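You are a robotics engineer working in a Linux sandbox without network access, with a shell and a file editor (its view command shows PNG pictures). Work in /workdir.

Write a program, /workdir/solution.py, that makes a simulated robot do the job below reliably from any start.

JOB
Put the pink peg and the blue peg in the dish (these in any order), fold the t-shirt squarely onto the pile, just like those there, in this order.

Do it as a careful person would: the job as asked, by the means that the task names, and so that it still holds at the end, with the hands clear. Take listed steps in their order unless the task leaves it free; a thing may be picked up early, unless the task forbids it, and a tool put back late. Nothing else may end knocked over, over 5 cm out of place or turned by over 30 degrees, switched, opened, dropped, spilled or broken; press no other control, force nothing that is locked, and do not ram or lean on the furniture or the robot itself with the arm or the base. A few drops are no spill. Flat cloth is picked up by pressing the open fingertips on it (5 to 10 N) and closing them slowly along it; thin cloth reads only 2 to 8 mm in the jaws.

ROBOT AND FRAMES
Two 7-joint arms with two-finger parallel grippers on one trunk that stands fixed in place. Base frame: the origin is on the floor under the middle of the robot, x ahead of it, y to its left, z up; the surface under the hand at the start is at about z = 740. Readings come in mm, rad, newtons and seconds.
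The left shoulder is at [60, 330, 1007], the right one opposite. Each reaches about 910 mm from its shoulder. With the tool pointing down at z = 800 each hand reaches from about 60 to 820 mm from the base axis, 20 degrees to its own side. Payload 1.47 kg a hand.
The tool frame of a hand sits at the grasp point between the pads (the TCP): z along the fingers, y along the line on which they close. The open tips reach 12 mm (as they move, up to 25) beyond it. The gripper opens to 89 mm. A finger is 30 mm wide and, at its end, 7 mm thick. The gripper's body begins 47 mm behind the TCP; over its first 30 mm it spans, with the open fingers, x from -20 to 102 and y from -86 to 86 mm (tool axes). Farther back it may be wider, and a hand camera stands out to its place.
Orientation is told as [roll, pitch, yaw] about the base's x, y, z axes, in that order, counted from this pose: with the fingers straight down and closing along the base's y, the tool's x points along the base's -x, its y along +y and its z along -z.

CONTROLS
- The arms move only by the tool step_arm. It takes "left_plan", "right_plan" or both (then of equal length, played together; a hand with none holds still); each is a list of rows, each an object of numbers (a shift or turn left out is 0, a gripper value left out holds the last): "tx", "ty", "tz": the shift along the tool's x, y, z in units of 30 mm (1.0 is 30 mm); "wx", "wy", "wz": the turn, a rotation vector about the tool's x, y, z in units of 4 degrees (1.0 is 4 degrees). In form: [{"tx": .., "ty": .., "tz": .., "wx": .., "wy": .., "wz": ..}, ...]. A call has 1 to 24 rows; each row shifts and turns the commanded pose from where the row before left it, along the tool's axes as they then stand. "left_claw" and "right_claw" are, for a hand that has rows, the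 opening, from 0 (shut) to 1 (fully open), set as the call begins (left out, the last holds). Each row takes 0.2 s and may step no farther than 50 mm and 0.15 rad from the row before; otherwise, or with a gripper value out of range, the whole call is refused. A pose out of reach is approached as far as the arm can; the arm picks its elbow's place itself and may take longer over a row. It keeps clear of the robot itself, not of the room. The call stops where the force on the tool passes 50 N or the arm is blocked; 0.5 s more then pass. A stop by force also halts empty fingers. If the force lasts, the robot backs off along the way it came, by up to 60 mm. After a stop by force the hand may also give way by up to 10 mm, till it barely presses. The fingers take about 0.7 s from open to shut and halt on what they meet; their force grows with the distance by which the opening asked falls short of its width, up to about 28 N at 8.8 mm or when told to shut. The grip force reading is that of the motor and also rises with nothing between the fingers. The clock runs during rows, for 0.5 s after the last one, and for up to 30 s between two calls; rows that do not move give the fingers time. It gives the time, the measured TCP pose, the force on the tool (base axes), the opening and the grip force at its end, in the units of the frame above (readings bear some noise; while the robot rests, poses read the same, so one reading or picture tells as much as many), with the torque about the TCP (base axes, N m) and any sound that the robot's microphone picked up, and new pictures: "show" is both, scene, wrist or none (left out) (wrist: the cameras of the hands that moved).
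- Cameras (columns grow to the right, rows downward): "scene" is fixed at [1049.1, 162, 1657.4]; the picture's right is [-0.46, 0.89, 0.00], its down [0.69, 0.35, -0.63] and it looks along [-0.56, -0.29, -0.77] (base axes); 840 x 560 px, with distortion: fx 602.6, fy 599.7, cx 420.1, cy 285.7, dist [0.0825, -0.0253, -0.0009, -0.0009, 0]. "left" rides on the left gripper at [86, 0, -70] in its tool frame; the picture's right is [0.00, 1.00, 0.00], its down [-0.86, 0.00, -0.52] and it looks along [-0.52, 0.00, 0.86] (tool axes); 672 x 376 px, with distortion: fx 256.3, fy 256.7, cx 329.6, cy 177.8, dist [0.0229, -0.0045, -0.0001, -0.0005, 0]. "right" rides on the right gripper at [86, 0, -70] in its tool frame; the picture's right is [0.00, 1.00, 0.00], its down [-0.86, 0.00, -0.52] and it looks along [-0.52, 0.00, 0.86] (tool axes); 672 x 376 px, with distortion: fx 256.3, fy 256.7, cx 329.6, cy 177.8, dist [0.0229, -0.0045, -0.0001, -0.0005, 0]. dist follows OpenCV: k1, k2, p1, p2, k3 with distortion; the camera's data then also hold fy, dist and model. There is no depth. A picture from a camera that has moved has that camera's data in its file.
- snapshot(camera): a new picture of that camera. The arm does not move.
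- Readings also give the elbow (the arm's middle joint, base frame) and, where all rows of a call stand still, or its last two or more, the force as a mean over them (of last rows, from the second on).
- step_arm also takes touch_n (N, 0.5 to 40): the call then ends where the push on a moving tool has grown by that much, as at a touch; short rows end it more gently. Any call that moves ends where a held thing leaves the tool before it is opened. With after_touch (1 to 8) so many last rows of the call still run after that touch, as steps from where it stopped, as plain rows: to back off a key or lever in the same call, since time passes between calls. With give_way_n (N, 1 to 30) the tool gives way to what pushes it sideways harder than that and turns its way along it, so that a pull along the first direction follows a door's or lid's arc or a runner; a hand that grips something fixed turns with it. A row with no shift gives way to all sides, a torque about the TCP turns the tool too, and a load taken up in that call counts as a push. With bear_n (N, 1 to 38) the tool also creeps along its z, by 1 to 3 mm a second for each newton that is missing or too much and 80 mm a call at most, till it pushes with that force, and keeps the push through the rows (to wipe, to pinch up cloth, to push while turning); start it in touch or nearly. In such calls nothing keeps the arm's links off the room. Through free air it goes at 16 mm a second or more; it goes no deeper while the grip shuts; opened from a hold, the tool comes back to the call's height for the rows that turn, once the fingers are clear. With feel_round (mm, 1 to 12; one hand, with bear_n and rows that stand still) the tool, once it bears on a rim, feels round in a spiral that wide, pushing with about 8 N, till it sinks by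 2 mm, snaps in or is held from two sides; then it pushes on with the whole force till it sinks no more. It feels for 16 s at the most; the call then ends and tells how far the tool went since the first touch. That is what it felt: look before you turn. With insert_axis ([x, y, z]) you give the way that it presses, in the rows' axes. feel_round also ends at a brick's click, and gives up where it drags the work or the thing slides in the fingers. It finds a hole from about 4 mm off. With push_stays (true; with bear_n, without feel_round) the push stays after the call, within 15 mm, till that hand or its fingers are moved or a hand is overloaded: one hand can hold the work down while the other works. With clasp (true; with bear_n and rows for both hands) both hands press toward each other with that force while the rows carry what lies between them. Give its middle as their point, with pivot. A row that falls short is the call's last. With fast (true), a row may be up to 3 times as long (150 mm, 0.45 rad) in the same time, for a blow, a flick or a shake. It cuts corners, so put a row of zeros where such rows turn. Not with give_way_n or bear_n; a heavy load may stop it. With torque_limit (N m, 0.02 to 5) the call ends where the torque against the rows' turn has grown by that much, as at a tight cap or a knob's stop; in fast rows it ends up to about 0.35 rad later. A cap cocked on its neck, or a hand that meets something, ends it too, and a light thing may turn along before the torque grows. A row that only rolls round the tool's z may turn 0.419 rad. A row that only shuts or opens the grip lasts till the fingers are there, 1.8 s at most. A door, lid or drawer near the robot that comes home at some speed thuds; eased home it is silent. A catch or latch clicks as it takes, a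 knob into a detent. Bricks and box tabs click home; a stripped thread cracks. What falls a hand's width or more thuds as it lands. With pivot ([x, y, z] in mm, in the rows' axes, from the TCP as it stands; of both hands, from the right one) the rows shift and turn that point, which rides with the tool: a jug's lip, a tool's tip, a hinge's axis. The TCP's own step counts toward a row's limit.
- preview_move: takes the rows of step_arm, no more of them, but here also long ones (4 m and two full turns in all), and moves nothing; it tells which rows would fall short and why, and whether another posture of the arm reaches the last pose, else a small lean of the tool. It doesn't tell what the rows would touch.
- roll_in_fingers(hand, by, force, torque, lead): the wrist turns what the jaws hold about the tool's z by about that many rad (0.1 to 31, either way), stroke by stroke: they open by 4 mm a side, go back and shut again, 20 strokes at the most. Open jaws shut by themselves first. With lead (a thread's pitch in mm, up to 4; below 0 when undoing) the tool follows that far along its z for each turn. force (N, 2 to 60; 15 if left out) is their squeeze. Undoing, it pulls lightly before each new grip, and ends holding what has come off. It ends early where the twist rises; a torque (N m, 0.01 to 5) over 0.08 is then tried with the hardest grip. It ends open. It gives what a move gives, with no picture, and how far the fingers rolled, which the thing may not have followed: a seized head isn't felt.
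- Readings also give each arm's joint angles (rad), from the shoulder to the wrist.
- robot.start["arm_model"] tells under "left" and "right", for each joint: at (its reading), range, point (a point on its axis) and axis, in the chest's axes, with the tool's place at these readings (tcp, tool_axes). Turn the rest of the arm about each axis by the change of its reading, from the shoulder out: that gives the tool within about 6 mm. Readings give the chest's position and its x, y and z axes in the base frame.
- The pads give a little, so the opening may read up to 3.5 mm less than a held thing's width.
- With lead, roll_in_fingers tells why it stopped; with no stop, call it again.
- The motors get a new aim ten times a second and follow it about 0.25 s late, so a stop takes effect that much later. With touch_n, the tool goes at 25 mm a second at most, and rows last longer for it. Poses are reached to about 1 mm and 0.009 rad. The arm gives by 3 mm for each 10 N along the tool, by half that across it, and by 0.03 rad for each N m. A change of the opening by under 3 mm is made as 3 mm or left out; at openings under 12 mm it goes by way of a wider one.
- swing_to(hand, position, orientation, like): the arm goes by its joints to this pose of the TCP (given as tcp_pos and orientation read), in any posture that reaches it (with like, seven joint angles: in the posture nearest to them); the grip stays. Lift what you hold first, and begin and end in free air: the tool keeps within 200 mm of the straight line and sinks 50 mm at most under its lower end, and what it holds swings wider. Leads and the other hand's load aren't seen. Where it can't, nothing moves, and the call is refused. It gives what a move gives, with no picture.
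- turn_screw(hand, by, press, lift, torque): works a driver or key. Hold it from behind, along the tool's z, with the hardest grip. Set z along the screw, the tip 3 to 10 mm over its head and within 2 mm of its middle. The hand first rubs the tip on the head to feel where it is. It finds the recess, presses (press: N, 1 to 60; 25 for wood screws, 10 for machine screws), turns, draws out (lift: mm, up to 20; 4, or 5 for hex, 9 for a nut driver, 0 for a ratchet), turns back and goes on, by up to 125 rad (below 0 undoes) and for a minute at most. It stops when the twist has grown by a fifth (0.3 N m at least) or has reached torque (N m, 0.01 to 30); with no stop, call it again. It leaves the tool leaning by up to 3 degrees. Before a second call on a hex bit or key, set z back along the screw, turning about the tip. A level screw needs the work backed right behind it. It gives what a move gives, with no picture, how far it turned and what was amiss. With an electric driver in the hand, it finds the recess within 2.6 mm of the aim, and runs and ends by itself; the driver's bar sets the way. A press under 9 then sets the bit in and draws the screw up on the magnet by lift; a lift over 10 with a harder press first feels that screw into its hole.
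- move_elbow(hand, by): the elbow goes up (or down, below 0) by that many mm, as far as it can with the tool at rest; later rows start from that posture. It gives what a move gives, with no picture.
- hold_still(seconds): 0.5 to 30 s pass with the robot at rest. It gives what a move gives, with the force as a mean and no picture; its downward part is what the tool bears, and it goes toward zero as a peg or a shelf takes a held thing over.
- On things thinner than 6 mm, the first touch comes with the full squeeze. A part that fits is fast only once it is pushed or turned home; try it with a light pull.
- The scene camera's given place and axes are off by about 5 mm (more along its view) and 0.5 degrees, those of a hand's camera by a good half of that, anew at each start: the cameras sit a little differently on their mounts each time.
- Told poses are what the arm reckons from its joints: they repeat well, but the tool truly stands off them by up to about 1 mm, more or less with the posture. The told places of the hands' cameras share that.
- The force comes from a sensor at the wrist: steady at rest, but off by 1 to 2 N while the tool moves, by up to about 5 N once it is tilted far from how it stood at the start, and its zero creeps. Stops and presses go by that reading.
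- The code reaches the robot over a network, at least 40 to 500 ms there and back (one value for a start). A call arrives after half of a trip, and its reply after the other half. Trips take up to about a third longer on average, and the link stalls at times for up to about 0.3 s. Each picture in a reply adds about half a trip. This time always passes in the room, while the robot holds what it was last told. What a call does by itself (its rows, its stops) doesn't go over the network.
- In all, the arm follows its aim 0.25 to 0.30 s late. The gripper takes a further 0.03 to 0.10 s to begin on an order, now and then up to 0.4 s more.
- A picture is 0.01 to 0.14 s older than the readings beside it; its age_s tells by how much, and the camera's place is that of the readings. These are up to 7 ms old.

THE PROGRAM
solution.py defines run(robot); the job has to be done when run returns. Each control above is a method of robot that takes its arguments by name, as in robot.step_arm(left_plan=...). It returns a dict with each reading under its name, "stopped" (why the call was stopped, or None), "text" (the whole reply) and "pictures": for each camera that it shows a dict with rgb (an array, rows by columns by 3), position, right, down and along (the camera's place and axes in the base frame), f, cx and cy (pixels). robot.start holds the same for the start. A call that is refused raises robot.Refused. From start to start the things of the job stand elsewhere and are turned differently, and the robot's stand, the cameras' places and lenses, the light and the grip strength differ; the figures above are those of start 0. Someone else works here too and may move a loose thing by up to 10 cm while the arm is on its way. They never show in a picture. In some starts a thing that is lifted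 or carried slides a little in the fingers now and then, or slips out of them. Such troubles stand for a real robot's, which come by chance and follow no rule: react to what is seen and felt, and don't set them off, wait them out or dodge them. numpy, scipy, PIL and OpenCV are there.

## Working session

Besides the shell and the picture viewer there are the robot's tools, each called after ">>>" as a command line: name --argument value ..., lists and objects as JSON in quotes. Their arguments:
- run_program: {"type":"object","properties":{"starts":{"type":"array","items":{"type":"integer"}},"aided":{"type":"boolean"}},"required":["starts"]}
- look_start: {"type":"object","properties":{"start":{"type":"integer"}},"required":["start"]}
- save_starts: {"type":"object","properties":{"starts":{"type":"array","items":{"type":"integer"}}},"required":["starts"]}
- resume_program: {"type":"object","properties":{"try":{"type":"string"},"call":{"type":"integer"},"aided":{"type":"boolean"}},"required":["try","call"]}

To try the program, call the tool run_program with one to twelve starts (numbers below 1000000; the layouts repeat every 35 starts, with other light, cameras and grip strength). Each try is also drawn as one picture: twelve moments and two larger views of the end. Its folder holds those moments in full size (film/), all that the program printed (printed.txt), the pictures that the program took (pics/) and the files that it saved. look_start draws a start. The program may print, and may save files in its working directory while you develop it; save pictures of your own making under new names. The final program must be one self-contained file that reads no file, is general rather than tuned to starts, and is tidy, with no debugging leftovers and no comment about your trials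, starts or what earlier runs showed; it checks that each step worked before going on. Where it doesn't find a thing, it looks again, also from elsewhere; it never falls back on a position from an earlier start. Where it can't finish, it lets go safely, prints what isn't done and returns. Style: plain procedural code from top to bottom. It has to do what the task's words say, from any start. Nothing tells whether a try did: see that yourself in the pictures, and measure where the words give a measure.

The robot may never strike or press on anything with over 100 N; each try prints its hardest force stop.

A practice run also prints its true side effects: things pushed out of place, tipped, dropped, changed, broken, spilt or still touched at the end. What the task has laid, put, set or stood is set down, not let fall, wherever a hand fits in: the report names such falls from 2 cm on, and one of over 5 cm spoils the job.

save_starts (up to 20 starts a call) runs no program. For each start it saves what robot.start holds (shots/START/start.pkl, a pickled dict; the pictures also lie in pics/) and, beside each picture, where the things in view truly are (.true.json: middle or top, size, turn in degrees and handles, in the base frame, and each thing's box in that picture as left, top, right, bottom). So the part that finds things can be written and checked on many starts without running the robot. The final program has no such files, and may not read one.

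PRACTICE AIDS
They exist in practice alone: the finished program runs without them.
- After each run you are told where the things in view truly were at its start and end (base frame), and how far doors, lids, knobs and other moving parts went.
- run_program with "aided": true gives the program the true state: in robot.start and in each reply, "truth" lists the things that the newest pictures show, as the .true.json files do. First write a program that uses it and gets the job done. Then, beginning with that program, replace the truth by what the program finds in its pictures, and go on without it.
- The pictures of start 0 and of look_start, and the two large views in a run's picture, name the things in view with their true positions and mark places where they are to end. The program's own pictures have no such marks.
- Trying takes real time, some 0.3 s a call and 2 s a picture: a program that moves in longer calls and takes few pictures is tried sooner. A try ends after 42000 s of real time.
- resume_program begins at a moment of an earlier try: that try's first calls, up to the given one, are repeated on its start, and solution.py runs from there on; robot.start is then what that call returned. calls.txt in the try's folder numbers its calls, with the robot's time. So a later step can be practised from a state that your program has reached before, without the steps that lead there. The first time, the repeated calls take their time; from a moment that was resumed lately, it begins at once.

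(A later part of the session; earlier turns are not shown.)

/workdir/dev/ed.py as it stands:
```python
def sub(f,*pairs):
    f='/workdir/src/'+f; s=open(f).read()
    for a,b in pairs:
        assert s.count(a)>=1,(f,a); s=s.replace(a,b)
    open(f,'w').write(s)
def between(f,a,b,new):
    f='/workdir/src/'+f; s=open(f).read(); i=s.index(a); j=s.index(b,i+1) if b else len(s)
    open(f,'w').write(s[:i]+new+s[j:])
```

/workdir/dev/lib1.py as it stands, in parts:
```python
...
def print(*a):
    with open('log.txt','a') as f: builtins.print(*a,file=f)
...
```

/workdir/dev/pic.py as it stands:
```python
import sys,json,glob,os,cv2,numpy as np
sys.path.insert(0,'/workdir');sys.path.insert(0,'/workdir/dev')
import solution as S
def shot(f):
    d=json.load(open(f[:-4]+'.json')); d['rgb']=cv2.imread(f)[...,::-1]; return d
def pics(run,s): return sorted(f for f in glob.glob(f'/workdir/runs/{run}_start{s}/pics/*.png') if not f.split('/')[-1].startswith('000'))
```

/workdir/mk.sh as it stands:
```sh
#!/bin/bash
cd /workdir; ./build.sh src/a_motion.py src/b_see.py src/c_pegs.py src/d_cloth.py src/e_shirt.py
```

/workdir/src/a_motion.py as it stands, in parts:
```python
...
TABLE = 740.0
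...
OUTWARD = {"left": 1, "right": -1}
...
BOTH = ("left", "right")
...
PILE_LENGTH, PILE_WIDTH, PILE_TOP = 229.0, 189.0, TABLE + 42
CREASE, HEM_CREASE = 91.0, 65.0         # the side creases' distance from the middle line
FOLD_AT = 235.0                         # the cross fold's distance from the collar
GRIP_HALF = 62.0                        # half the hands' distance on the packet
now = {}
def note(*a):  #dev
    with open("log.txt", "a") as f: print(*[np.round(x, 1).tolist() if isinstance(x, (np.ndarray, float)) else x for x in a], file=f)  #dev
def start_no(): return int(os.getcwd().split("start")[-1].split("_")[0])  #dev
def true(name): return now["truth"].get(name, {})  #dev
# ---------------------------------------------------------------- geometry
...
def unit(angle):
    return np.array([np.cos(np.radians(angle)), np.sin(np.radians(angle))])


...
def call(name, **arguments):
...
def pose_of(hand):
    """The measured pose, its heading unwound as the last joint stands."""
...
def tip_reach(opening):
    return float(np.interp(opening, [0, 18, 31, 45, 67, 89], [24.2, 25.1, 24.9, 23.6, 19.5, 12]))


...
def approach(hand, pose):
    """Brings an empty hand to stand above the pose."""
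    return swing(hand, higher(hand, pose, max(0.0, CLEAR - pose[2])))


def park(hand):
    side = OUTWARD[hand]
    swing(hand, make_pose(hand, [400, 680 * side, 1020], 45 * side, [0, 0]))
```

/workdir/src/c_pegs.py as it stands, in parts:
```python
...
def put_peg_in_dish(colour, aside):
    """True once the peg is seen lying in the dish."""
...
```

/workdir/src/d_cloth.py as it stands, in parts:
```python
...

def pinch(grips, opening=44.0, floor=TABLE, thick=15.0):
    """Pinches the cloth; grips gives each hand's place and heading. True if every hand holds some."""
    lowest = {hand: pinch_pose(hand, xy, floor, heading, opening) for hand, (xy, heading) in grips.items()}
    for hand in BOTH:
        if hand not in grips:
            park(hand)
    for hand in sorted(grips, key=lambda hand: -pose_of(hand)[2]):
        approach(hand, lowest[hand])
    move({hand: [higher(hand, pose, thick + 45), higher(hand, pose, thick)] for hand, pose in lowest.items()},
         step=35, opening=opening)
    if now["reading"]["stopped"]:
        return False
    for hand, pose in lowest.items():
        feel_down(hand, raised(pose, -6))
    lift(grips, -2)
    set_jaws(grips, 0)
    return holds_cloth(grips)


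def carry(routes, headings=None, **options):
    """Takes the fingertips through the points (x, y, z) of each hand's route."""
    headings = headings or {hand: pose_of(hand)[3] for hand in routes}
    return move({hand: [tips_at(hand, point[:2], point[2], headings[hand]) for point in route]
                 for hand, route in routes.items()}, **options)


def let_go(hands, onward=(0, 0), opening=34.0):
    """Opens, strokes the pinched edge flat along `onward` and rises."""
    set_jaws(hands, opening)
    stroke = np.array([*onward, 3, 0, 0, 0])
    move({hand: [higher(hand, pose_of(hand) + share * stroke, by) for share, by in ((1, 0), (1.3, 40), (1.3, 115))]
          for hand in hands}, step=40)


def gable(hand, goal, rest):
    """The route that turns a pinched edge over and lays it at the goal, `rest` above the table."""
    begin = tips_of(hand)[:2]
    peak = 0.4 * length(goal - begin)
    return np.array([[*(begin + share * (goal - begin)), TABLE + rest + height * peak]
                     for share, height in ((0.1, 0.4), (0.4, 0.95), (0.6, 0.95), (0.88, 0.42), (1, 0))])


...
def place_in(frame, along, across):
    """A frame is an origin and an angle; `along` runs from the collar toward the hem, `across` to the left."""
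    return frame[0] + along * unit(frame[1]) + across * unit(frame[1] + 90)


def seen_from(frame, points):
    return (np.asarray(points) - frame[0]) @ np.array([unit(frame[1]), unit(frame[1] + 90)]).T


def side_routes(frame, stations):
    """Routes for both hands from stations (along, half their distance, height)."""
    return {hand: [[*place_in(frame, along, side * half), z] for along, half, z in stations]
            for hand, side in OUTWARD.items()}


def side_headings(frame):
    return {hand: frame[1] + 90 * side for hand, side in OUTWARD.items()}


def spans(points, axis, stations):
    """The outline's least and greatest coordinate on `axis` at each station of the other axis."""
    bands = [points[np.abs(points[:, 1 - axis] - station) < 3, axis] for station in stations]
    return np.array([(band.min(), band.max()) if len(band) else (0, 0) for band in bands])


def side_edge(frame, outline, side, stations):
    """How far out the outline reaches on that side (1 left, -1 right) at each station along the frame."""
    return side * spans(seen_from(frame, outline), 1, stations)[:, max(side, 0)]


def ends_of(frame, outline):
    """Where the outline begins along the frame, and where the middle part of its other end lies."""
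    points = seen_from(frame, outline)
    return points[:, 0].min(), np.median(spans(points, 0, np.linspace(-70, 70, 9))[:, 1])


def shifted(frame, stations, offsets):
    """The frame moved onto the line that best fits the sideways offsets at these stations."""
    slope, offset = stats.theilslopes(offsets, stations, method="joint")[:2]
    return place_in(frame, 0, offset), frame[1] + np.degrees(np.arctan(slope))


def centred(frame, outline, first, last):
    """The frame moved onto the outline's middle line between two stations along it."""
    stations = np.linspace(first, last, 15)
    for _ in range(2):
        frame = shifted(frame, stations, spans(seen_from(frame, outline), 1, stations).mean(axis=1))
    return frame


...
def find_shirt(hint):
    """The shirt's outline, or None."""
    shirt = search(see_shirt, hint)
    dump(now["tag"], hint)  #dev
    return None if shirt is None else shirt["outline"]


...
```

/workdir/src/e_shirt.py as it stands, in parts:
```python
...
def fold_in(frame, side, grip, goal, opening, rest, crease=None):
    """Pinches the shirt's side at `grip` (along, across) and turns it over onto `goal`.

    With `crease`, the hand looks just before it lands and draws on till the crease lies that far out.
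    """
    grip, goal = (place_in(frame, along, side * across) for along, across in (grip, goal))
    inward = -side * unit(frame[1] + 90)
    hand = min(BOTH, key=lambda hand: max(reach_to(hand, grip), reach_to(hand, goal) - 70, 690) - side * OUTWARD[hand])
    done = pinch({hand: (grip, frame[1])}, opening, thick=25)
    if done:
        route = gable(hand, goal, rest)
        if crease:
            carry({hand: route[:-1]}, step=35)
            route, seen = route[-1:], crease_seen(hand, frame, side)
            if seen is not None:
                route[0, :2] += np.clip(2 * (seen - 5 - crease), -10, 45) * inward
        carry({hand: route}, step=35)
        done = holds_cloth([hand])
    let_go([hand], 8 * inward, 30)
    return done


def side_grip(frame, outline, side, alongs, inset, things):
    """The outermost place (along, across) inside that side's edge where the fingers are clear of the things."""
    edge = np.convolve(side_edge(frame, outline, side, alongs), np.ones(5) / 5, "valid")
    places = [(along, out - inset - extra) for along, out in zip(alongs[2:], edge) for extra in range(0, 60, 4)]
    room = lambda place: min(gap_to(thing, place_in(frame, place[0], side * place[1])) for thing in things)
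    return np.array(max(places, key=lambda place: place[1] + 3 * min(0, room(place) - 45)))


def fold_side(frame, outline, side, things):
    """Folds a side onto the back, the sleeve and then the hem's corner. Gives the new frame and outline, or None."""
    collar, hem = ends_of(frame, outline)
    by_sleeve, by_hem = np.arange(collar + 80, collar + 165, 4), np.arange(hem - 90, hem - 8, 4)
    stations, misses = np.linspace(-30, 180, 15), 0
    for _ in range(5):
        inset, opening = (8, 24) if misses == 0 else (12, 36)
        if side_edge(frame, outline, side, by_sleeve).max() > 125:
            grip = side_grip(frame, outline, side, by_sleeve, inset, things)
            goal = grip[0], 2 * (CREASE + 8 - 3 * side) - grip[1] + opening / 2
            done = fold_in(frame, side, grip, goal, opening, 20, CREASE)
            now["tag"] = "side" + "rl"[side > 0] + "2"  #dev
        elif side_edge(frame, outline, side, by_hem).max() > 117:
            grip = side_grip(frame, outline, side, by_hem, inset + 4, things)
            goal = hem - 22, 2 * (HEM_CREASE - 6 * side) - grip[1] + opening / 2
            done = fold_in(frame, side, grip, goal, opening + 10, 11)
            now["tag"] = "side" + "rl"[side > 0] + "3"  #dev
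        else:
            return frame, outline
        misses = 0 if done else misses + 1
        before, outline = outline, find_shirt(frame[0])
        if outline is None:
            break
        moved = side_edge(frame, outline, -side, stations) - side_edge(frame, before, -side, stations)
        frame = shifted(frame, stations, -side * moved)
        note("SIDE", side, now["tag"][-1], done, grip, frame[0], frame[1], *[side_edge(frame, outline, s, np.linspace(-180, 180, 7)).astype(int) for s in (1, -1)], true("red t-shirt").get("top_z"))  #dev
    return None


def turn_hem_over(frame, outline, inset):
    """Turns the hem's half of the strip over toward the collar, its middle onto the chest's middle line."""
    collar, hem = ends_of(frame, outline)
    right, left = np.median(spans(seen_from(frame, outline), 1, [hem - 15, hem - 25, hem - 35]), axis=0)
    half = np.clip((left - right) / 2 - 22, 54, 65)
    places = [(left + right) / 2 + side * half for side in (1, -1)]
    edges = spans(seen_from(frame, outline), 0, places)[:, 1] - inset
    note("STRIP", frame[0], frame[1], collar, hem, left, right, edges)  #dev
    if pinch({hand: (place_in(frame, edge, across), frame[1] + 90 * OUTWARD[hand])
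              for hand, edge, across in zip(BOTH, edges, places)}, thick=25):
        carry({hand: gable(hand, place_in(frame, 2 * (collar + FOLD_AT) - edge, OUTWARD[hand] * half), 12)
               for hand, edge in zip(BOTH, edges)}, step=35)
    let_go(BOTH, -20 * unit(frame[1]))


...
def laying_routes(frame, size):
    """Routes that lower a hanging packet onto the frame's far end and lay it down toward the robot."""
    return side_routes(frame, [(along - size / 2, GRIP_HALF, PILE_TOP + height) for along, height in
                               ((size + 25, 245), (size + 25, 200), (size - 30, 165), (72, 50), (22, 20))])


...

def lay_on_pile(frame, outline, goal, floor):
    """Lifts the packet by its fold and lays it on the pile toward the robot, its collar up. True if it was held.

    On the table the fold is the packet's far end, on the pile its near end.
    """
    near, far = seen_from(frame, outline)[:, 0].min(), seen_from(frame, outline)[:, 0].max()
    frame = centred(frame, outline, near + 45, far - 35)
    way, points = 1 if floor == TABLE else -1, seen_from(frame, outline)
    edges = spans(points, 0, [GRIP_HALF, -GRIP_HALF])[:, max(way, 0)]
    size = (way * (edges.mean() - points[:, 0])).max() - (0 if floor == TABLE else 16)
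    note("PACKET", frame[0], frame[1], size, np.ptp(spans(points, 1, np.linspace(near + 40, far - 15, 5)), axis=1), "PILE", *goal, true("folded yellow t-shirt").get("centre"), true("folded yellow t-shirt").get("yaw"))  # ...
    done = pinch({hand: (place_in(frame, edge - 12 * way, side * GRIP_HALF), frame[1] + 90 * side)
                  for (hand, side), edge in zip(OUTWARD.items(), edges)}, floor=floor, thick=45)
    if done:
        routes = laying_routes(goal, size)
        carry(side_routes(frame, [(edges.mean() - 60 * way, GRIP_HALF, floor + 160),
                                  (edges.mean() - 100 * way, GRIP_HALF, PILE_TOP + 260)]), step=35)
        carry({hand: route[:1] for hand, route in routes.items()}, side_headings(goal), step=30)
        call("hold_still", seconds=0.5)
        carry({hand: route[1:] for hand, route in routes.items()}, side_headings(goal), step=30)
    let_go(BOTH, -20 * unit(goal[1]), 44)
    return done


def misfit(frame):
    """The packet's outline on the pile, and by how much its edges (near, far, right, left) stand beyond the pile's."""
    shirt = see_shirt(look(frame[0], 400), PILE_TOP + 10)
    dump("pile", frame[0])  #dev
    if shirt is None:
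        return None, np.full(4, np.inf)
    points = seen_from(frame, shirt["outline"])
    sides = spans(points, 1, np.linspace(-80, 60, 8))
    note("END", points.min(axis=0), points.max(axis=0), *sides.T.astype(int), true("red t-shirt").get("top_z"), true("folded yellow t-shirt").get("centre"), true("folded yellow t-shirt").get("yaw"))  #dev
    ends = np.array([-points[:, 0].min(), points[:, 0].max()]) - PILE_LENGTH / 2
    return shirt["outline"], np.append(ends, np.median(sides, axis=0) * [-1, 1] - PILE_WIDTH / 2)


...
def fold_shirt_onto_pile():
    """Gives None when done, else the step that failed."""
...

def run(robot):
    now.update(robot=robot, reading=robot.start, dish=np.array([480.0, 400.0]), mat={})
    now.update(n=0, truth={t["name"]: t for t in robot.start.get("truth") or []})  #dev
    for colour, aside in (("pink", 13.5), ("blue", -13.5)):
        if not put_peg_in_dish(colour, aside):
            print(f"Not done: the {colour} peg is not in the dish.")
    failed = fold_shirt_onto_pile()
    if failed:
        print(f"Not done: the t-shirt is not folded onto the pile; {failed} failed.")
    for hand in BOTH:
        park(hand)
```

```bash
cd /workdir && tail -22 runs/014_start33/log.txt | cut -c1-260; cat dev/replay.py; cat build.sh
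```

```text
REFUSED left [286.3, -181.1, 905.0, 71.6, 0.0, 0.0] it found no way there; nothing moved
#208 step t=360.0 real=9 l [294, -118, 913, 70, 0, 0] F[0.1, 0.3, 0.2] w43.6  
   SHORT left [286.3, -181.1, 905.0, 71.6, 0.0, 0.0] [294.5, -118.1, 912.7, 69.6, 0.1, 0.2] [-0.986, -0.41, 1.958, 1.969, 0.436, 1.056, 1.991]
#209 step t=361.5 real=2 l [295, -119, 912, 70, 0, 0] F[0.2, 0.4, 0.4] w43.6 r [250, -290, 901, -108, -7, -21] F[0.1, 0.1, 0.1] w43.9  
   SHORT left [286.3, -181.1, 850.7, 71.6, 0.0, 0.0] [295.1, -119.1, 911.7, 69.6, 0.1, 0.2] [-0.991, -0.415, 1.962, 1.965, 0.44, 1.056, 1.988]
   SHORT right [249.9, -290.1, 852.7, -108.4, -7.1, -21.3] [250.3, -290.2, 901.1, -108.4, -7.0, -21.4] [0.206, -0.74, 0.297, 2.831, -0.096, 1.293, 2.332]
#210 step t=363.2 real=3 l [294, -120, 911, 70, 0, 0] F[0.0, 0.3, 0.2] w43.6  
#211 step t=364.1 real=2 l [295, -120, 910, 70, 0, 0] F[0.4, 0.1, -0.1] w43.6  
   SHORT left [286.3, -181.1, 799.7, 71.6, 0.0, 0.0] [294.7, -120.3, 909.7, 69.6, -0.0, 0.2] [-0.997, -0.422, 1.967, 1.963, 0.447, 1.054, 1.986]
#212 step t=366.8 real=5 r [250, -290, 858, -108, -7, -21] F[-0.1, 0.0, 0.1] w43.9  
   SHORT right [249.9, -290.1, 801.7, -108.4, -7.1, -21.3] [250.1, -289.6, 857.9, -108.4, -7.0, -21.4] [0.19, -0.646, 0.332, 2.909, -0.096, 1.126, 2.377]
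#213 step t=367.8 real=2 l [294, -120, 908, 70, 0, 0] F[0.1, 0.2, 0.2] w43.6 r [250, -290, 856, -108, -7, -21] F[-0.1, -0.1, 0.0] w43.9  
#214 step t=369.1 real=2 l [294, -121, 908, 70, 0, 0] F[-0.1, 0.3, 0.3] w0.0 r [250, -290, 856, -108, -7, -21] F[0.2, -0.1, 0.2] w0.0  
#215 step t=370.4 real=2 l [294, -121, 908, 70, 0, 0] F[0.0, 0.4, 0.4] w44.5 r [250, -290, 856, -108, -7, -21] F[-0.1, -0.3, 0.1] w43.6  
#216 step t=372.5 real=4 l [270, -112, 1026, 70, 0, 0] F[-0.1, 0.4, 0.1] w44.5 r [225, -282, 975, -109, -7, -21] F[0.1, 0.2, 0.0] w43.6  
#217 swin t=375.9 real=8  
#218 swin t=379.2 real=5  
#219 step t=380.5 real=2 r [306, -272, 1141, 0, 31, 0] F[0.2, 0.1, 0.5] w88.7  
#220 snap t=380.5 real=1  PIC
LOOK pile 14 [[456, -267, 793], [415, -412, 793], [336, -250, 805], [344, -212, 796]] [441, -288, 791] 0.3 820.0
END [-123.1, -115.5] [85.3, 103.1] [-95, -97, -99, -102, -105, -106, -109, -112] [90, 90, 95, 99, 102, 102, 101, 85] 820.0 [375.0, -276.0, 771.0] -110.0
#221 swin t=383.1 real=3  
# replay.py run start : runs solution.py kinematically on the shirt pictures of an earlier try
import sys,inspect;sys.path.insert(0,'/workdir/dev')
from pic import *
import fake
run,s=sys.argv[1],int(sys.argv[2])
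L=open(f'/workdir/runs/{run}_start{s}/log.txt').read().split('\n'); P=pics(run,s)
seq=[P[sum('PIC' in l for l in L[:i])-1] for i,l in enumerate(L) if l.startswith('LOOK')]
os.makedirs(f'/tmp/fake_start{s}',exist_ok=True);os.chdir(f'/tmp/fake_start{s}');open('log.txt','w')
class Fk(fake.Fake):
    def snapshot(s,camera):
        fn=[x.function for x in inspect.stack()]
        if {'find_shirt','crease_seen','misfit'}&set(fn): return {'pictures':{camera:shot(seq.pop(0) if len(seq)>1 else seq[0])}}
        return {'pictures':{camera:s.start['pictures']['scene']}}
S.put_peg_in_dish=lambda *a:True
if len(sys.argv)>3: S.shortfall=lambda *a:int(sys.argv[3])
S.run(Fk(s%35))
#!/bin/bash
# build.sh parts... -> solution.py (dev build)
cat "$@" > /workdir/solution.py && python -m py_compile /workdir/solution.py && echo built
```

```bash
cd /workdir && grep -A22 "^PACKET" runs/014_start33/log.txt | head -24 | cut -c1-220; grep -c SHORT runs/01[34]_start*/log.txt | tr '\n' ' '; grep -h "SHORT\|REFUSED" runs/01[34]_start*/log.txt | cut -c1-150
```

```text
PACKET [504.7, 55.4] 6.2 210.7 [169.0, 191.5, 193.5, 191.3, 185.1] PILE [370.9, -272.1] -18.8 [375.0, -276.0, 771.0] -110.0
#190 swin t=315.9 real=6  
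#191 swin t=319.2 real=6  
#192 step t=320.8 real=10 l [470, 113, 808, 96, 0, 0] F[-0.1, 0.7, 0.1] w44.5 r [486, -9, 809, -84, 0, 0] F[0.3, 0.2, 0.3] w43.9  
#193 step t=323.4 real=69 l [471, 114, 773, 96, 0, 0] F[0.0, 0.3, 1.9] w44.5 stopped in row 10 (left hand): the force on the tool changed by as much as was asked; the commanded  
#194 step t=326.1 real=78 r [487, -9, 773, -84, 0, 0] F[0.0, 0.3, 2.1] w43.9 stopped in row 10 (right hand): the force on the tool changed by as much as was asked; the commanded 
#195 step t=327.1 real=24 l [471, 114, 772, 96, 0, 0] F[0.0, 0.8, 3.3] w44.5 r [487, -9, 772, -84, 0, 0] F[0.4, 0.0, 4.4] w43.9  
#196 step t=329.0 real=69 l [471, 113, 773, 96, 0, 0] F[-0.5, -0.6, 4.2] w7.9 r [488, -8, 773, -84, 0, 0] F[0.3, 0.5, 6.4] w8.5  
#197 step t=331.7 real=101 l [383, 105, 1065, 96, 0, 0] F[0.5, 0.2, -0.5] w7.6 r [397, -18, 1065, -84, 0, 0] F[0.1, 0.5, -0.5] w7.6  
#198 step t=335.0 real=103 l [510, -249, 1053, 71, 14, -18] F[-0.8, 0.2, 0.4] w7.6 r [474, -373, 1052, -109, 0, 0] F[-0.1, 0.6, -0.3] w7.2  
#199 hold t=336.2 real=41  
#200 step t=339.7 real=130 l [313, -187, 827, 71, 0, 0] F[0.7, -0.1, 1.6] w7.6 r [277, -303, 828, -109, -12, -2] F[1.1, 0.3, 0.4] w7.2  
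#201 step t=341.0 real=49 l [312, -186, 827, 71, 0, 0] F[0.0, 0.2, 0.7] w43.6 r [277, -303, 828, -109, -12, -2] F[0.3, 0.1, 0.6] w44.5  
#202 step t=342.8 real=26 l [288, -178, 945, 71, 0, 0] F[0.1, 0.3, -0.1] w43.6 r [252, -295, 947, -109, -12, -2] F[0.4, 0.0, 0.0] w44.5  
#203 swin t=346.6 real=7  
#204 swin t=349.6 real=6  
#205 step t=351.0 real=2 r [306, -272, 1140, 0, 31, 0] F[0.1, 0.3, 0.2] w88.7  
#206 snap t=351.0 real=1  PIC
LOOK pile 13 [[456, -267, 793], [415, -412, 793], [336, -250, 805], [344, -212, 796]] [441, -288, 791] 0.3 820.0
END [-122.5, -115.4] [84.6, 103.7] [-96, -97, -99, -102, -105, -106, -109, -112] [90, 89, 95, 99, 102, 103, 101, 85] 820.0 [375.0, -276.0, 771.0] -110.0
PACKET [370.1, -274.4] -18.4 188.9 [186.6, 192.9, 206.2, 212.5, 190.4] PILE [370.9, -272.1] -18.8 [375.0, -276.0, 771.0] -110.0
#207 swin t=354.5 real=5  
REFUSED left [286.3, -181.1, 905.0, 71.6, 0.0, 0.0] it found no way there; nothing moved
#208 step t=360.0 real=9 l [294, -118, 913, 70, 0, 0] F[0.1, 0.3, 0.2] w43.6  
runs/013_start0/log.txt:0 runs/013_start10/log.txt:0 runs/013_start18/log.txt:0 runs/013_start26/log.txt:0 runs/013_start29/log.txt:0 runs/013_start3/log.txt:0 runs/013_start30/log.txt:0 runs/013_start31/log.txt:0 runs/013_start32/log.txt:0 runs/013_start5/log.txt:0 runs/013_start8/log.txt:0 runs/013_start9/log.txt:0 runs/014_start1/log.txt:0 runs/014_start13/log.txt:0 runs/014_start14/log.txt:0 runs/014_start16/log.txt:0 runs/014_start19/log.txt:0 runs/014_start2/log.txt:0 runs/014_start24/log.txt:0 runs/014_start33/log.txt:5 runs/014_start4/log.txt:0 runs/014_start6/log.txt:0 runs/014_start7/log.txt:0 runs/014_start9/log.txt:0 REFUSED left [286.3, -181.1, 905.0, 71.6, 0.0, 0.0] it found no way there; nothing moved
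   SHORT left [286.3, -181.1, 905.0, 71.6, 0.0, 0.0] [294.5, -118.1, 912.7, 69.6, 0.1, 0.2] [-0.986, -0.41, 1.958, 1.969, 0.436, 1.056, 1.991]
   SHORT left [286.3, -181.1, 850.7, 71.6, 0.0, 0.0] [295.1, -119.1, 911.7, 69.6, 0.1, 0.2] [-0.991, -0.415, 1.962, 1.965, 0.44, 1.056, 1.988]
   SHORT right [249.9, -290.1, 852.7, -108.4, -7.1, -21.3] [250.3, -290.2, 901.1, -108.4, -7.0, -21.4] [0.206, -0.74, 0.297, 2.831, -0.096, 1.293, 2.3
   SHORT left [286.3, -181.1, 799.7, 71.6, 0.0, 0.0] [294.7, -120.3, 909.7, 69.6, -0.0, 0.2] [-0.997, -0.422, 1.967, 1.963, 0.447, 1.054, 1.986]
   SHORT right [249.9, -290.1, 801.7, -108.4, -7.1, -21.3] [250.1, -289.6, 857.9, -108.4, -7.0, -21.4] [0.19, -0.646, 0.332, 2.909, -0.096, 1.126, 2.3
```

```bash
cd /workdir && cp -r src /tmp/src_v5 && cat dev/ed.py && cat > /tmp/e.py <<'E'
from ed import *
sub('src/a_motion.py',
 ("CREASE, HEM_CREASE = 91.0, 65.0 ","CREASE, HEM_CREASE = 89.0, 65.0 "),
 ("FOLD_AT = 235.0 ","FOLD_AT = 239.0 "),
 ('def true(name)','def V(): return start_no() // 35 % 2  #dev\ndef W(): return start_no() // 70 % 3  #dev\ndef true(name)'))
sub('src/d_cloth.py',
 ('''def pinch(grips, opening=44.0, floor=TABLE, thick=15.0):''','''def pinch(grips, opening=44.0, floor=TABLE, thick=15.0, slant=(0, 0)):'''),
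 ('''    for hand in BOTH:
        if hand not in grips:
            park(hand)
    for hand in sorted(grips, key=lambda hand: -pose_of(hand)[2]):
        approach(hand, lowest[hand])
''','''    for pose in lowest.values():
        pose += [*(-tip_reach(opening) * np.radians(slant)), 0, 0, *slant]
    for hand in BOTH:
        if hand not in grips:
            park(hand)
    if not all(approach(hand, lowest[hand]) for hand in sorted(grips, key=lambda hand: -pose_of(hand)[2])):
        return False
'''),
 ('def gable(hand, goal, rest):','def gable(hand, goal, rest, rise=0.4):'),
 ('peak = 0.4 * length','peak = rise * length'))
between('src/e_shirt.py','def fold_side(','def turn_hem_over(','''def fold_side(frame, outline, side, things):
    """Folds a side onto the back, the hem's corner and then the sleeve. Gives the new frame and outline, or None."""
    collar, hem = ends_of(frame, outline)
    by_sleeve, by_hem = np.arange(collar + 80, collar + 165, 4), np.arange(hem - 90, hem - 8, 4)
    stations, misses = np.linspace(-30, 180, 15), 0
    tip = side_grip(frame, outline, side, by_sleeve, 8, things)
    for _ in range(5):
        inset, opening = (8, 24) if misses == 0 else (12, 36)
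        sleeve_out, hem_out = side_edge(frame, outline, side, by_sleeve).max() > 125, side_edge(frame, outline, side, by_hem).max() > 117
        if V() == 0 and side_edge(frame, outline, side, by_hem[-8:]).max() > 117:
            grip = side_grip(frame, outline, side, by_hem[-7:], inset, things)
            done = fold_in(frame, side, grip, (hem - 24, 2 * 79 - grip[1]), opening, 11)
            now["tag"] = "side" + "rl"[side > 0] + "2"  #dev
        elif sleeve_out:
            grip = side_grip(frame, outline, side, by_sleeve, inset, things)
            goal = (tip[0], 2 * (CREASE + 8 - 3 * side) - max(grip[1], tip[1]) + opening / 2) if V() == 0 else (
                grip[0] + 25, 2 * (CREASE + 8 - 3 * side) - grip[1] + opening / 2)
            done = fold_in(frame, side, grip, goal, opening, 20, CREASE)
            now["tag"] = "side" + "rl"[side > 0] + "32"[V()]  #dev
        elif hem_out:
            grip = side_grip(frame, outline, side, by_hem, inset + 4, things)
            goal = hem - 22, 2 * (HEM_CREASE - 6 * side) - grip[1] + opening / 2
            done = fold_in(frame, side, grip, goal, opening + 10, 11)
            now["tag"] = "side" + "rl"[side > 0] + "3"  #dev
        else:
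            return frame, outline
        misses = 0 if done else misses + 1
        before, outline = outline, find_shirt(frame[0])
        if outline is None:
            break
        moved = side_edge(frame, outline, -side, stations) - side_edge(frame, before, -side, stations)
        frame = shifted(frame, stations, -side * moved)
        note("SIDE", side, now["tag"][-1], done, grip, frame[0], frame[1], *[side_edge(frame, outline, s, np.linspace(-180, 180, 7)).astype(int) for s in (1, -1)], true("red t-shirt").get("top_z"))  #dev
    return None


''')
sub('src/e_shirt.py',
 ("route = gable(hand, goal, rest)","route = gable(hand, goal, rest, 0.33 if crease and V() else 0.4)"),
 ("/ 2 - 22, 54, 65)","/ 2 - 22, 58, 65)"),
 ("OUTWARD[hand] * half), 12)","OUTWARD[hand] * half), 15)"),
 ("return side_routes(frame, [(along - size / 2, GRIP_HALF","return side_routes(frame, [((-1 if W() else 1) * (along - size / 2), GRIP_HALF"))
between('src/e_shirt.py','def lay_on_pile(','def misfit(','''def lay_on_pile(frame, outline, goal, floor):
    """Lifts the packet by its fold and lays it on the pile toward the robot, its collar up. True if it was held.

    On the table the fold is the packet's far end, on the pile its near end.
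    """
    near, far = seen_from(frame, outline)[:, 0].min(), seen_from(frame, outline)[:, 0].max()
    frame = centred(frame, outline, near + 45, far - 35)
    way, points = 1 if (floor == TABLE) != bool(W()) else -1, seen_from(frame, outline)
    half = GRIP_HALF + 4 * bool(W())
    edges = spans(points, 0, [half, -half])[:, max(way, 0)]
    size = (way * (edges.mean() - points[:, 0])).max() - (0 if floor == TABLE else 16) + 6 * bool(W())
    note("PACKET", frame[0], frame[1], size, np.ptp(spans(points, 1, np.linspace(near + 40, far - 15, 5)), axis=1), edges - near, "PILE", *goal, true("folded yellow t-shirt").get("centre"), true("folded yellow t-shirt").get("yaw"))  #dev
    done = pinch({hand: (place_in(frame, edge - 12 * way, side * half), frame[1] + 90 * side)
                  for (hand, side), edge in zip(OUTWARD.items(), edges)}, 52 if W() else 44, floor=floor, thick=45,
                 slant=-way * unit(frame[1]) * 10 * (W() == 2))
    if done:
        routes = laying_routes(goal, size)
        carry(side_routes(frame, [(edges.mean() - 60 * way, half, floor + 160),
                                  (edges.mean() - 100 * way, half, PILE_TOP + 260)]), step=35)
        if W(): cv2.imwrite("y_hang.png", call("snapshot", camera="scene")["pictures"]["scene"]["rgb"][..., ::-1])  #dev
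        carry({hand: route[:1] for hand, route in routes.items()}, side_headings(goal), step=30)
        carry({hand: route[1:] for hand, route in routes.items()}, side_headings(goal), step=30)
    let_go(BOTH, (20 if W() else -20) * unit(goal[1]), 44)
    return done


''')
sub('src/e_shirt.py',
 ("(-1 if W() else 1) * (along - size / 2), GRIP_HALF,","(-1 if W() else 1) * (along - size / 2), GRIP_HALF + 4 * bool(W()),"))
between('src/e_shirt.py','def run(robot)',None,'') if False else None
s=open('src/e_shirt.py').read()
s=s[:s.index('def run(robot)')]+'''def put_pegs_in_dish():
    """Gives the colours of the pegs that are not in the dish."""
    asides = {"pink": 13.5, "blue": -13.5}
    done = {colour: put_peg_in_dish(colour, asides[colour]) for colour in ("pink", "blue", "pink")}
    return [colour for colour in done if not done[colour]]


def run(robot):
    now.update(robot=robot, reading=robot.start, dish=np.array([480.0, 400.0]), mat={})
    now.update(n=0, truth={t["name"]: t for t in robot.start.get("truth") or []})  #dev
    for colour in put_pegs_in_dish():
        print(f"Not done: the {colour} peg is not in the dish.")
    failed = fold_shirt_onto_pile()
    if failed:
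        print(f"Not done: the t-shirt is not folded onto the pile; {failed} failed.")
    for hand in BOTH:
        park(hand)
'''
open('src/e_shirt.py','w').write(s)
E
PYTHONPATH=dev python /tmp/e.py && ./mk.sh && sed -i 's/^run,s=sys.argv\[1\],int(sys.argv\[2\])/run,s=sys.argv[1],int(sys.argv[2]); K=int(os.environ.get("K",0))/; s/fake_start{s}/fake_start{s+35*K}/g' dev/replay.py && for K in 0 1 2 5; do K=$K python dev/replay.py 014 7 2>&1 | tail -3; grep -E "^(SIDE|PACKET|END)|SHORT|REFUSED" /tmp/fake_start$((7+35*K))/log.txt | cut -c1-110; done; grep -A14 ^PACKET /tmp/fake_start182/log.txt | cut -c1-200
```

```text
def sub(f,*pairs):
    f='/workdir/src/'+f; s=open(f).read()
    for a,b in pairs:
        assert s.count(a)>=1,(f,a); s=s.replace(a,b)
    open(f,'w').write(s)
def between(f,a,b,new):
    f='/workdir/src/'+f; s=open(f).read(); i=s.index(a); j=s.index(b,i+1) if b else len(s)
    open(f,'w').write(s[:i]+new+s[j:])Traceback (most recent call last):
  File "/tmp/e.py", line 2, in <module>
    sub('src/a_motion.py',
    ~~~^^^^^^^^^^^^^^^^^^^
     ("CREASE, HEM_CREASE = 91.0, 65.0 ","CREASE, HEM_CREASE = 89.0, 65.0 "),
     ^^^^^^^^^^^^^^^^^^^^^^^^^^^^^^^^^^^^^^^^^^^^^^^^^^^^^^^^^^^^^^^^^^^^^^^^
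     ("FOLD_AT = 235.0 ","FOLD_AT = 239.0 "),
     ^^^^^^^^^^^^^^^^^^^^^^^^^^^^^^^^^^^^^^^^
     ('def true(name)','def V(): return start_no() // 35 % 2  #dev\ndef W(): return start_no() // 70 % 3  #dev\ndef true(name)'))
     ^^^^^^^^^^^^^^^^^^^^^^^^^^^^^^^^^^^^^^^^^^^^^^^^^^^^^^^^^^^^^^^^^^^^^^^^^^^^^^^^^^^^^^^^^^^^^^^^^^^^^^^^^^^^^^^^^^^^^^^^^^^^
  File "/workdir/dev/ed.py", line 2, in sub
    f='/workdir/src/'+f; s=open(f).read()
                           ~~~~^^^
FileNotFoundError: [Errno 2] No such file or directory: '/workdir/src/src/a_motion.py'
grep: /tmp/fake_start182/log.txt: No such file or directory
```

```bash
cd /workdir && sed -i "s#sub('src/#sub('#; s#between('src/#between('#" /tmp/e.py && PYTHONPATH=dev python /tmp/e.py && ./mk.sh && sed -i 's/^run,s=sys.argv\[1\],int(sys.argv\[2\])/run,s=sys.argv[1],int(sys.argv[2]); K=int(os.environ.get("K",0))/; s/fake_start{s}/fake_start{s+35*K}/g' dev/replay.py && for K in 0 1 2 5; do K=$K python dev/replay.py 014 7 2>&1 | tail -3; grep -E "^(SIDE|PACKET|END)|SHORT|REFUSED" /tmp/fake_start$((7+35*K))/log.txt | cut -c1-110; done; grep -A14 ^PACKET /tmp/fake_start182/log.txt | cut -c1-200
```

```text
built
SIDE -1 2 True [187.8, 151.7] [497.4, 95.3] -9.3 [119, 198, 197, 161, 160, 160, 159] [91, 90, 86, 90, 104, 119
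SIDE -1 2 True [187.8, 121.8] [497.5, 95.4] -8.3 [112, 197, 199, 162, 160, 159, 160] [88, 89, 85, 80, 77, 71, 
SIDE 1 2 True [203.6, 151.7] [497.5, 95.4] -8.3 [98, 100, 98, 97, 102, 109, 144] [88, 89, 85, 80, 77, 71, 65] 
SIDE 1 2 True [203.6, 131.0] [496.7, 90.4] -9.4 [102, 105, 103, 97, 93, 88, 78] [84, 85, 83, 81, 77, 72, 62] 8
PACKET [498.1, 98.6] -9.4 210.3 [185.1, 191.4, 191.0, 188.7, 186.1] [207.4, 211.6] PILE [444.1, -288.4] -9.9 [
END [-109.3, -95.2] [118.9, 107.9] [-86, -89, -89, -92, -94, -93, -94, -95] [102, 103, 105, 104, 106, 107, 107
SIDE -1 2 True [-73.8, 180.6] [497.4, 95.3] -9.3 [119, 198, 197, 161, 160, 160, 159] [91, 90, 86, 90, 104, 119
SIDE -1 3 True [167.8, 141.9] [497.5, 95.4] -8.3 [112, 197, 199, 162, 160, 159, 160] [88, 89, 85, 80, 77, 71, 
SIDE 1 2 True [-92.4, 199.1] [497.5, 95.4] -8.3 [98, 100, 98, 97, 102, 109, 144] [88, 89, 85, 80, 77, 71, 65] 
SIDE 1 3 True [191.6, 136.1] [496.7, 90.4] -9.4 [102, 105, 103, 97, 93, 88, 78] [84, 85, 83, 81, 77, 72, 62] 8
PACKET [498.1, 98.6] -9.4 210.3 [185.1, 191.4, 191.0, 188.7, 186.1] [207.4, 211.6] PILE [444.1, -288.4] -9.9 [
END [-109.3, -95.2] [118.9, 107.9] [-86, -89, -89, -92, -94, -93, -94, -95] [102, 103, 105, 104, 106, 107, 107
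SIDE -1 2 True [187.8, 151.7] [497.4, 95.3] -9.3 [119, 198, 197, 161, 160, 160, 159] [91, 90, 86, 90, 104, 119
SIDE -1 2 True [187.8, 121.8] [497.5, 95.4] -8.3 [112, 197, 199, 162, 160, 159, 160] [88, 89, 85, 80, 77, 71, 
SIDE 1 2 True [203.6, 151.7] [497.5, 95.4] -8.3 [98, 100, 98, 97, 102, 109, 144] [88, 89, 85, 80, 77, 71, 65] 
SIDE 1 2 True [203.6, 131.0] [496.7, 90.4] -9.4 [102, 105, 103, 97, 93, 88, 78] [84, 85, 83, 81, 77, 72, 62] 8
PACKET [498.1, 98.6] -9.4 213.8 [185.1, 191.4, 191.0, 188.7, 186.1] [7.5, 2.8] PILE [444.1, -288.4] -9.9 [449.
END [-109.3, -95.2] [118.9, 107.9] [-86, -89, -89, -92, -94, -93, -94, -95] [102, 103, 105, 104, 106, 107, 107
SIDE -1 2 True [-73.8, 180.6] [497.4, 95.3] -9.3 [119, 198, 197, 161, 160, 160, 159] [91, 90, 86, 90, 104, 119
SIDE -1 3 True [167.8, 141.9] [497.5, 95.4] -8.3 [112, 197, 199, 162, 160, 159, 160] [88, 89, 85, 80, 77, 71, 
SIDE 1 2 True [-92.4, 199.1] [497.5, 95.4] -8.3 [98, 100, 98, 97, 102, 109, 144] [88, 89, 85, 80, 77, 71, 65] 
SIDE 1 3 True [191.6, 136.1] [496.7, 90.4] -9.4 [102, 105, 103, 97, 93, 88, 78] [84, 85, 83, 81, 77, 72, 62] 8
PACKET [498.1, 98.6] -9.4 213.8 [185.1, 191.4, 191.0, 188.7, 186.1] [7.5, 2.8] PILE [444.1, -288.4] -9.9 [449.
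END [-109.3, -95.2] [118.9, 107.9] [-86, -89, -89, -92, -94, -93, -94, -95] [102, 103, 105, 104, 106, 107, 107
PACKET [498.1, 98.6] -9.4 213.8 [185.1, 191.4, 191.0, 188.7, 186.1] [7.5, 2.8] PILE [444.1, -288.4] -9.9 [449.0, -283.0, 771.0] -101.0
#132 swin t=104.8 real=0  
#133 swin t=104.8 real=0  
#134 step t=106.1 real=0 l [340, 192, 807, 81, 10, -2] F[0.0, 0.0, 0.0] w52.0 r [314, 62, 807, -99, 10, -2] F[0.0, 0.0, 0.0] w52.0  
#135 step t=108.8 real=0 l [340, 192, 756, 81, 10, -2] F[0.0, 0.0, 0.0] w52.0  
#136 step t=111.5 real=0 r [314, 62, 756, -99, 10, -2] F[0.0, 0.0, 0.0] w52.0  
#137 step t=112.2 real=0 l [340, 192, 754, 81, 10, -2] F[0.0, 0.0, 0.0] w52.0 r [314, 62, 754, -99, 10, -2] F[0.0, 0.0, 0.0] w52.0  
#138 step t=112.9 real=0 l [340, 192, 754, 81, 10, -2] F[0.0, 0.0, 0.0] w4 r [314, 62, 754, -99, 10, -2] F[0.0, 0.0, 0.0] w4  
#139 step t=115.6 real=0 l [428, 177, 1066, 81, 0, 0] F[0.0, 0.0, 0.0] w4 r [407, 47, 1066, -99, 0, 0] F[0.0, 0.0, 0.0] w4  
#140 snap t=115.6 real=0  PIC
#141 step t=118.9 real=0 l [325, -201, 1051, 80, 0, 0] F[0.0, 0.0, 0.0] w4 r [311, -331, 1053, -100, -20, 0] F[0.0, 0.0, 0.0] w4  
#142 step t=122.0 real=0 l [536, -235, 828, 80, 6, -8] F[0.0, 0.0, 0.0] w4 r [516, -368, 826, -100, 0, 0] F[0.0, 0.0, 0.0] w4  
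#143 step t=122.7 real=0 l [536, -235, 828, 80, 6, -8] F[0.0, 0.0, 0.0] w44.0 r [516, -368, 826, -100, 0, 0] F[0.0, 0.0, 0.0] w44.0  
#144 step t=124.2 real=0 l [562, -239, 946, 80, 12, -14] F[0.0, 0.0, 0.0] w44.0 r [542, -372, 945, -100, 0, 0] F[0.0, 0.0, 0.0] w44.0  
#145 swin t=124.2 real=0  
```

```bash
cd /workdir && cat > /tmp/e.py <<'E'
from ed import *
sub('e_shirt.py',("((size + 25, 245), (size + 25, 200),","((size + 25 - 20 * bool(W()), 245), (size + 25 - 20 * bool(W()), 200),"))
E
PYTHONPATH=dev python /tmp/e.py && ./mk.sh && K=5 python dev/replay.py 014 7
```

```text
built
```

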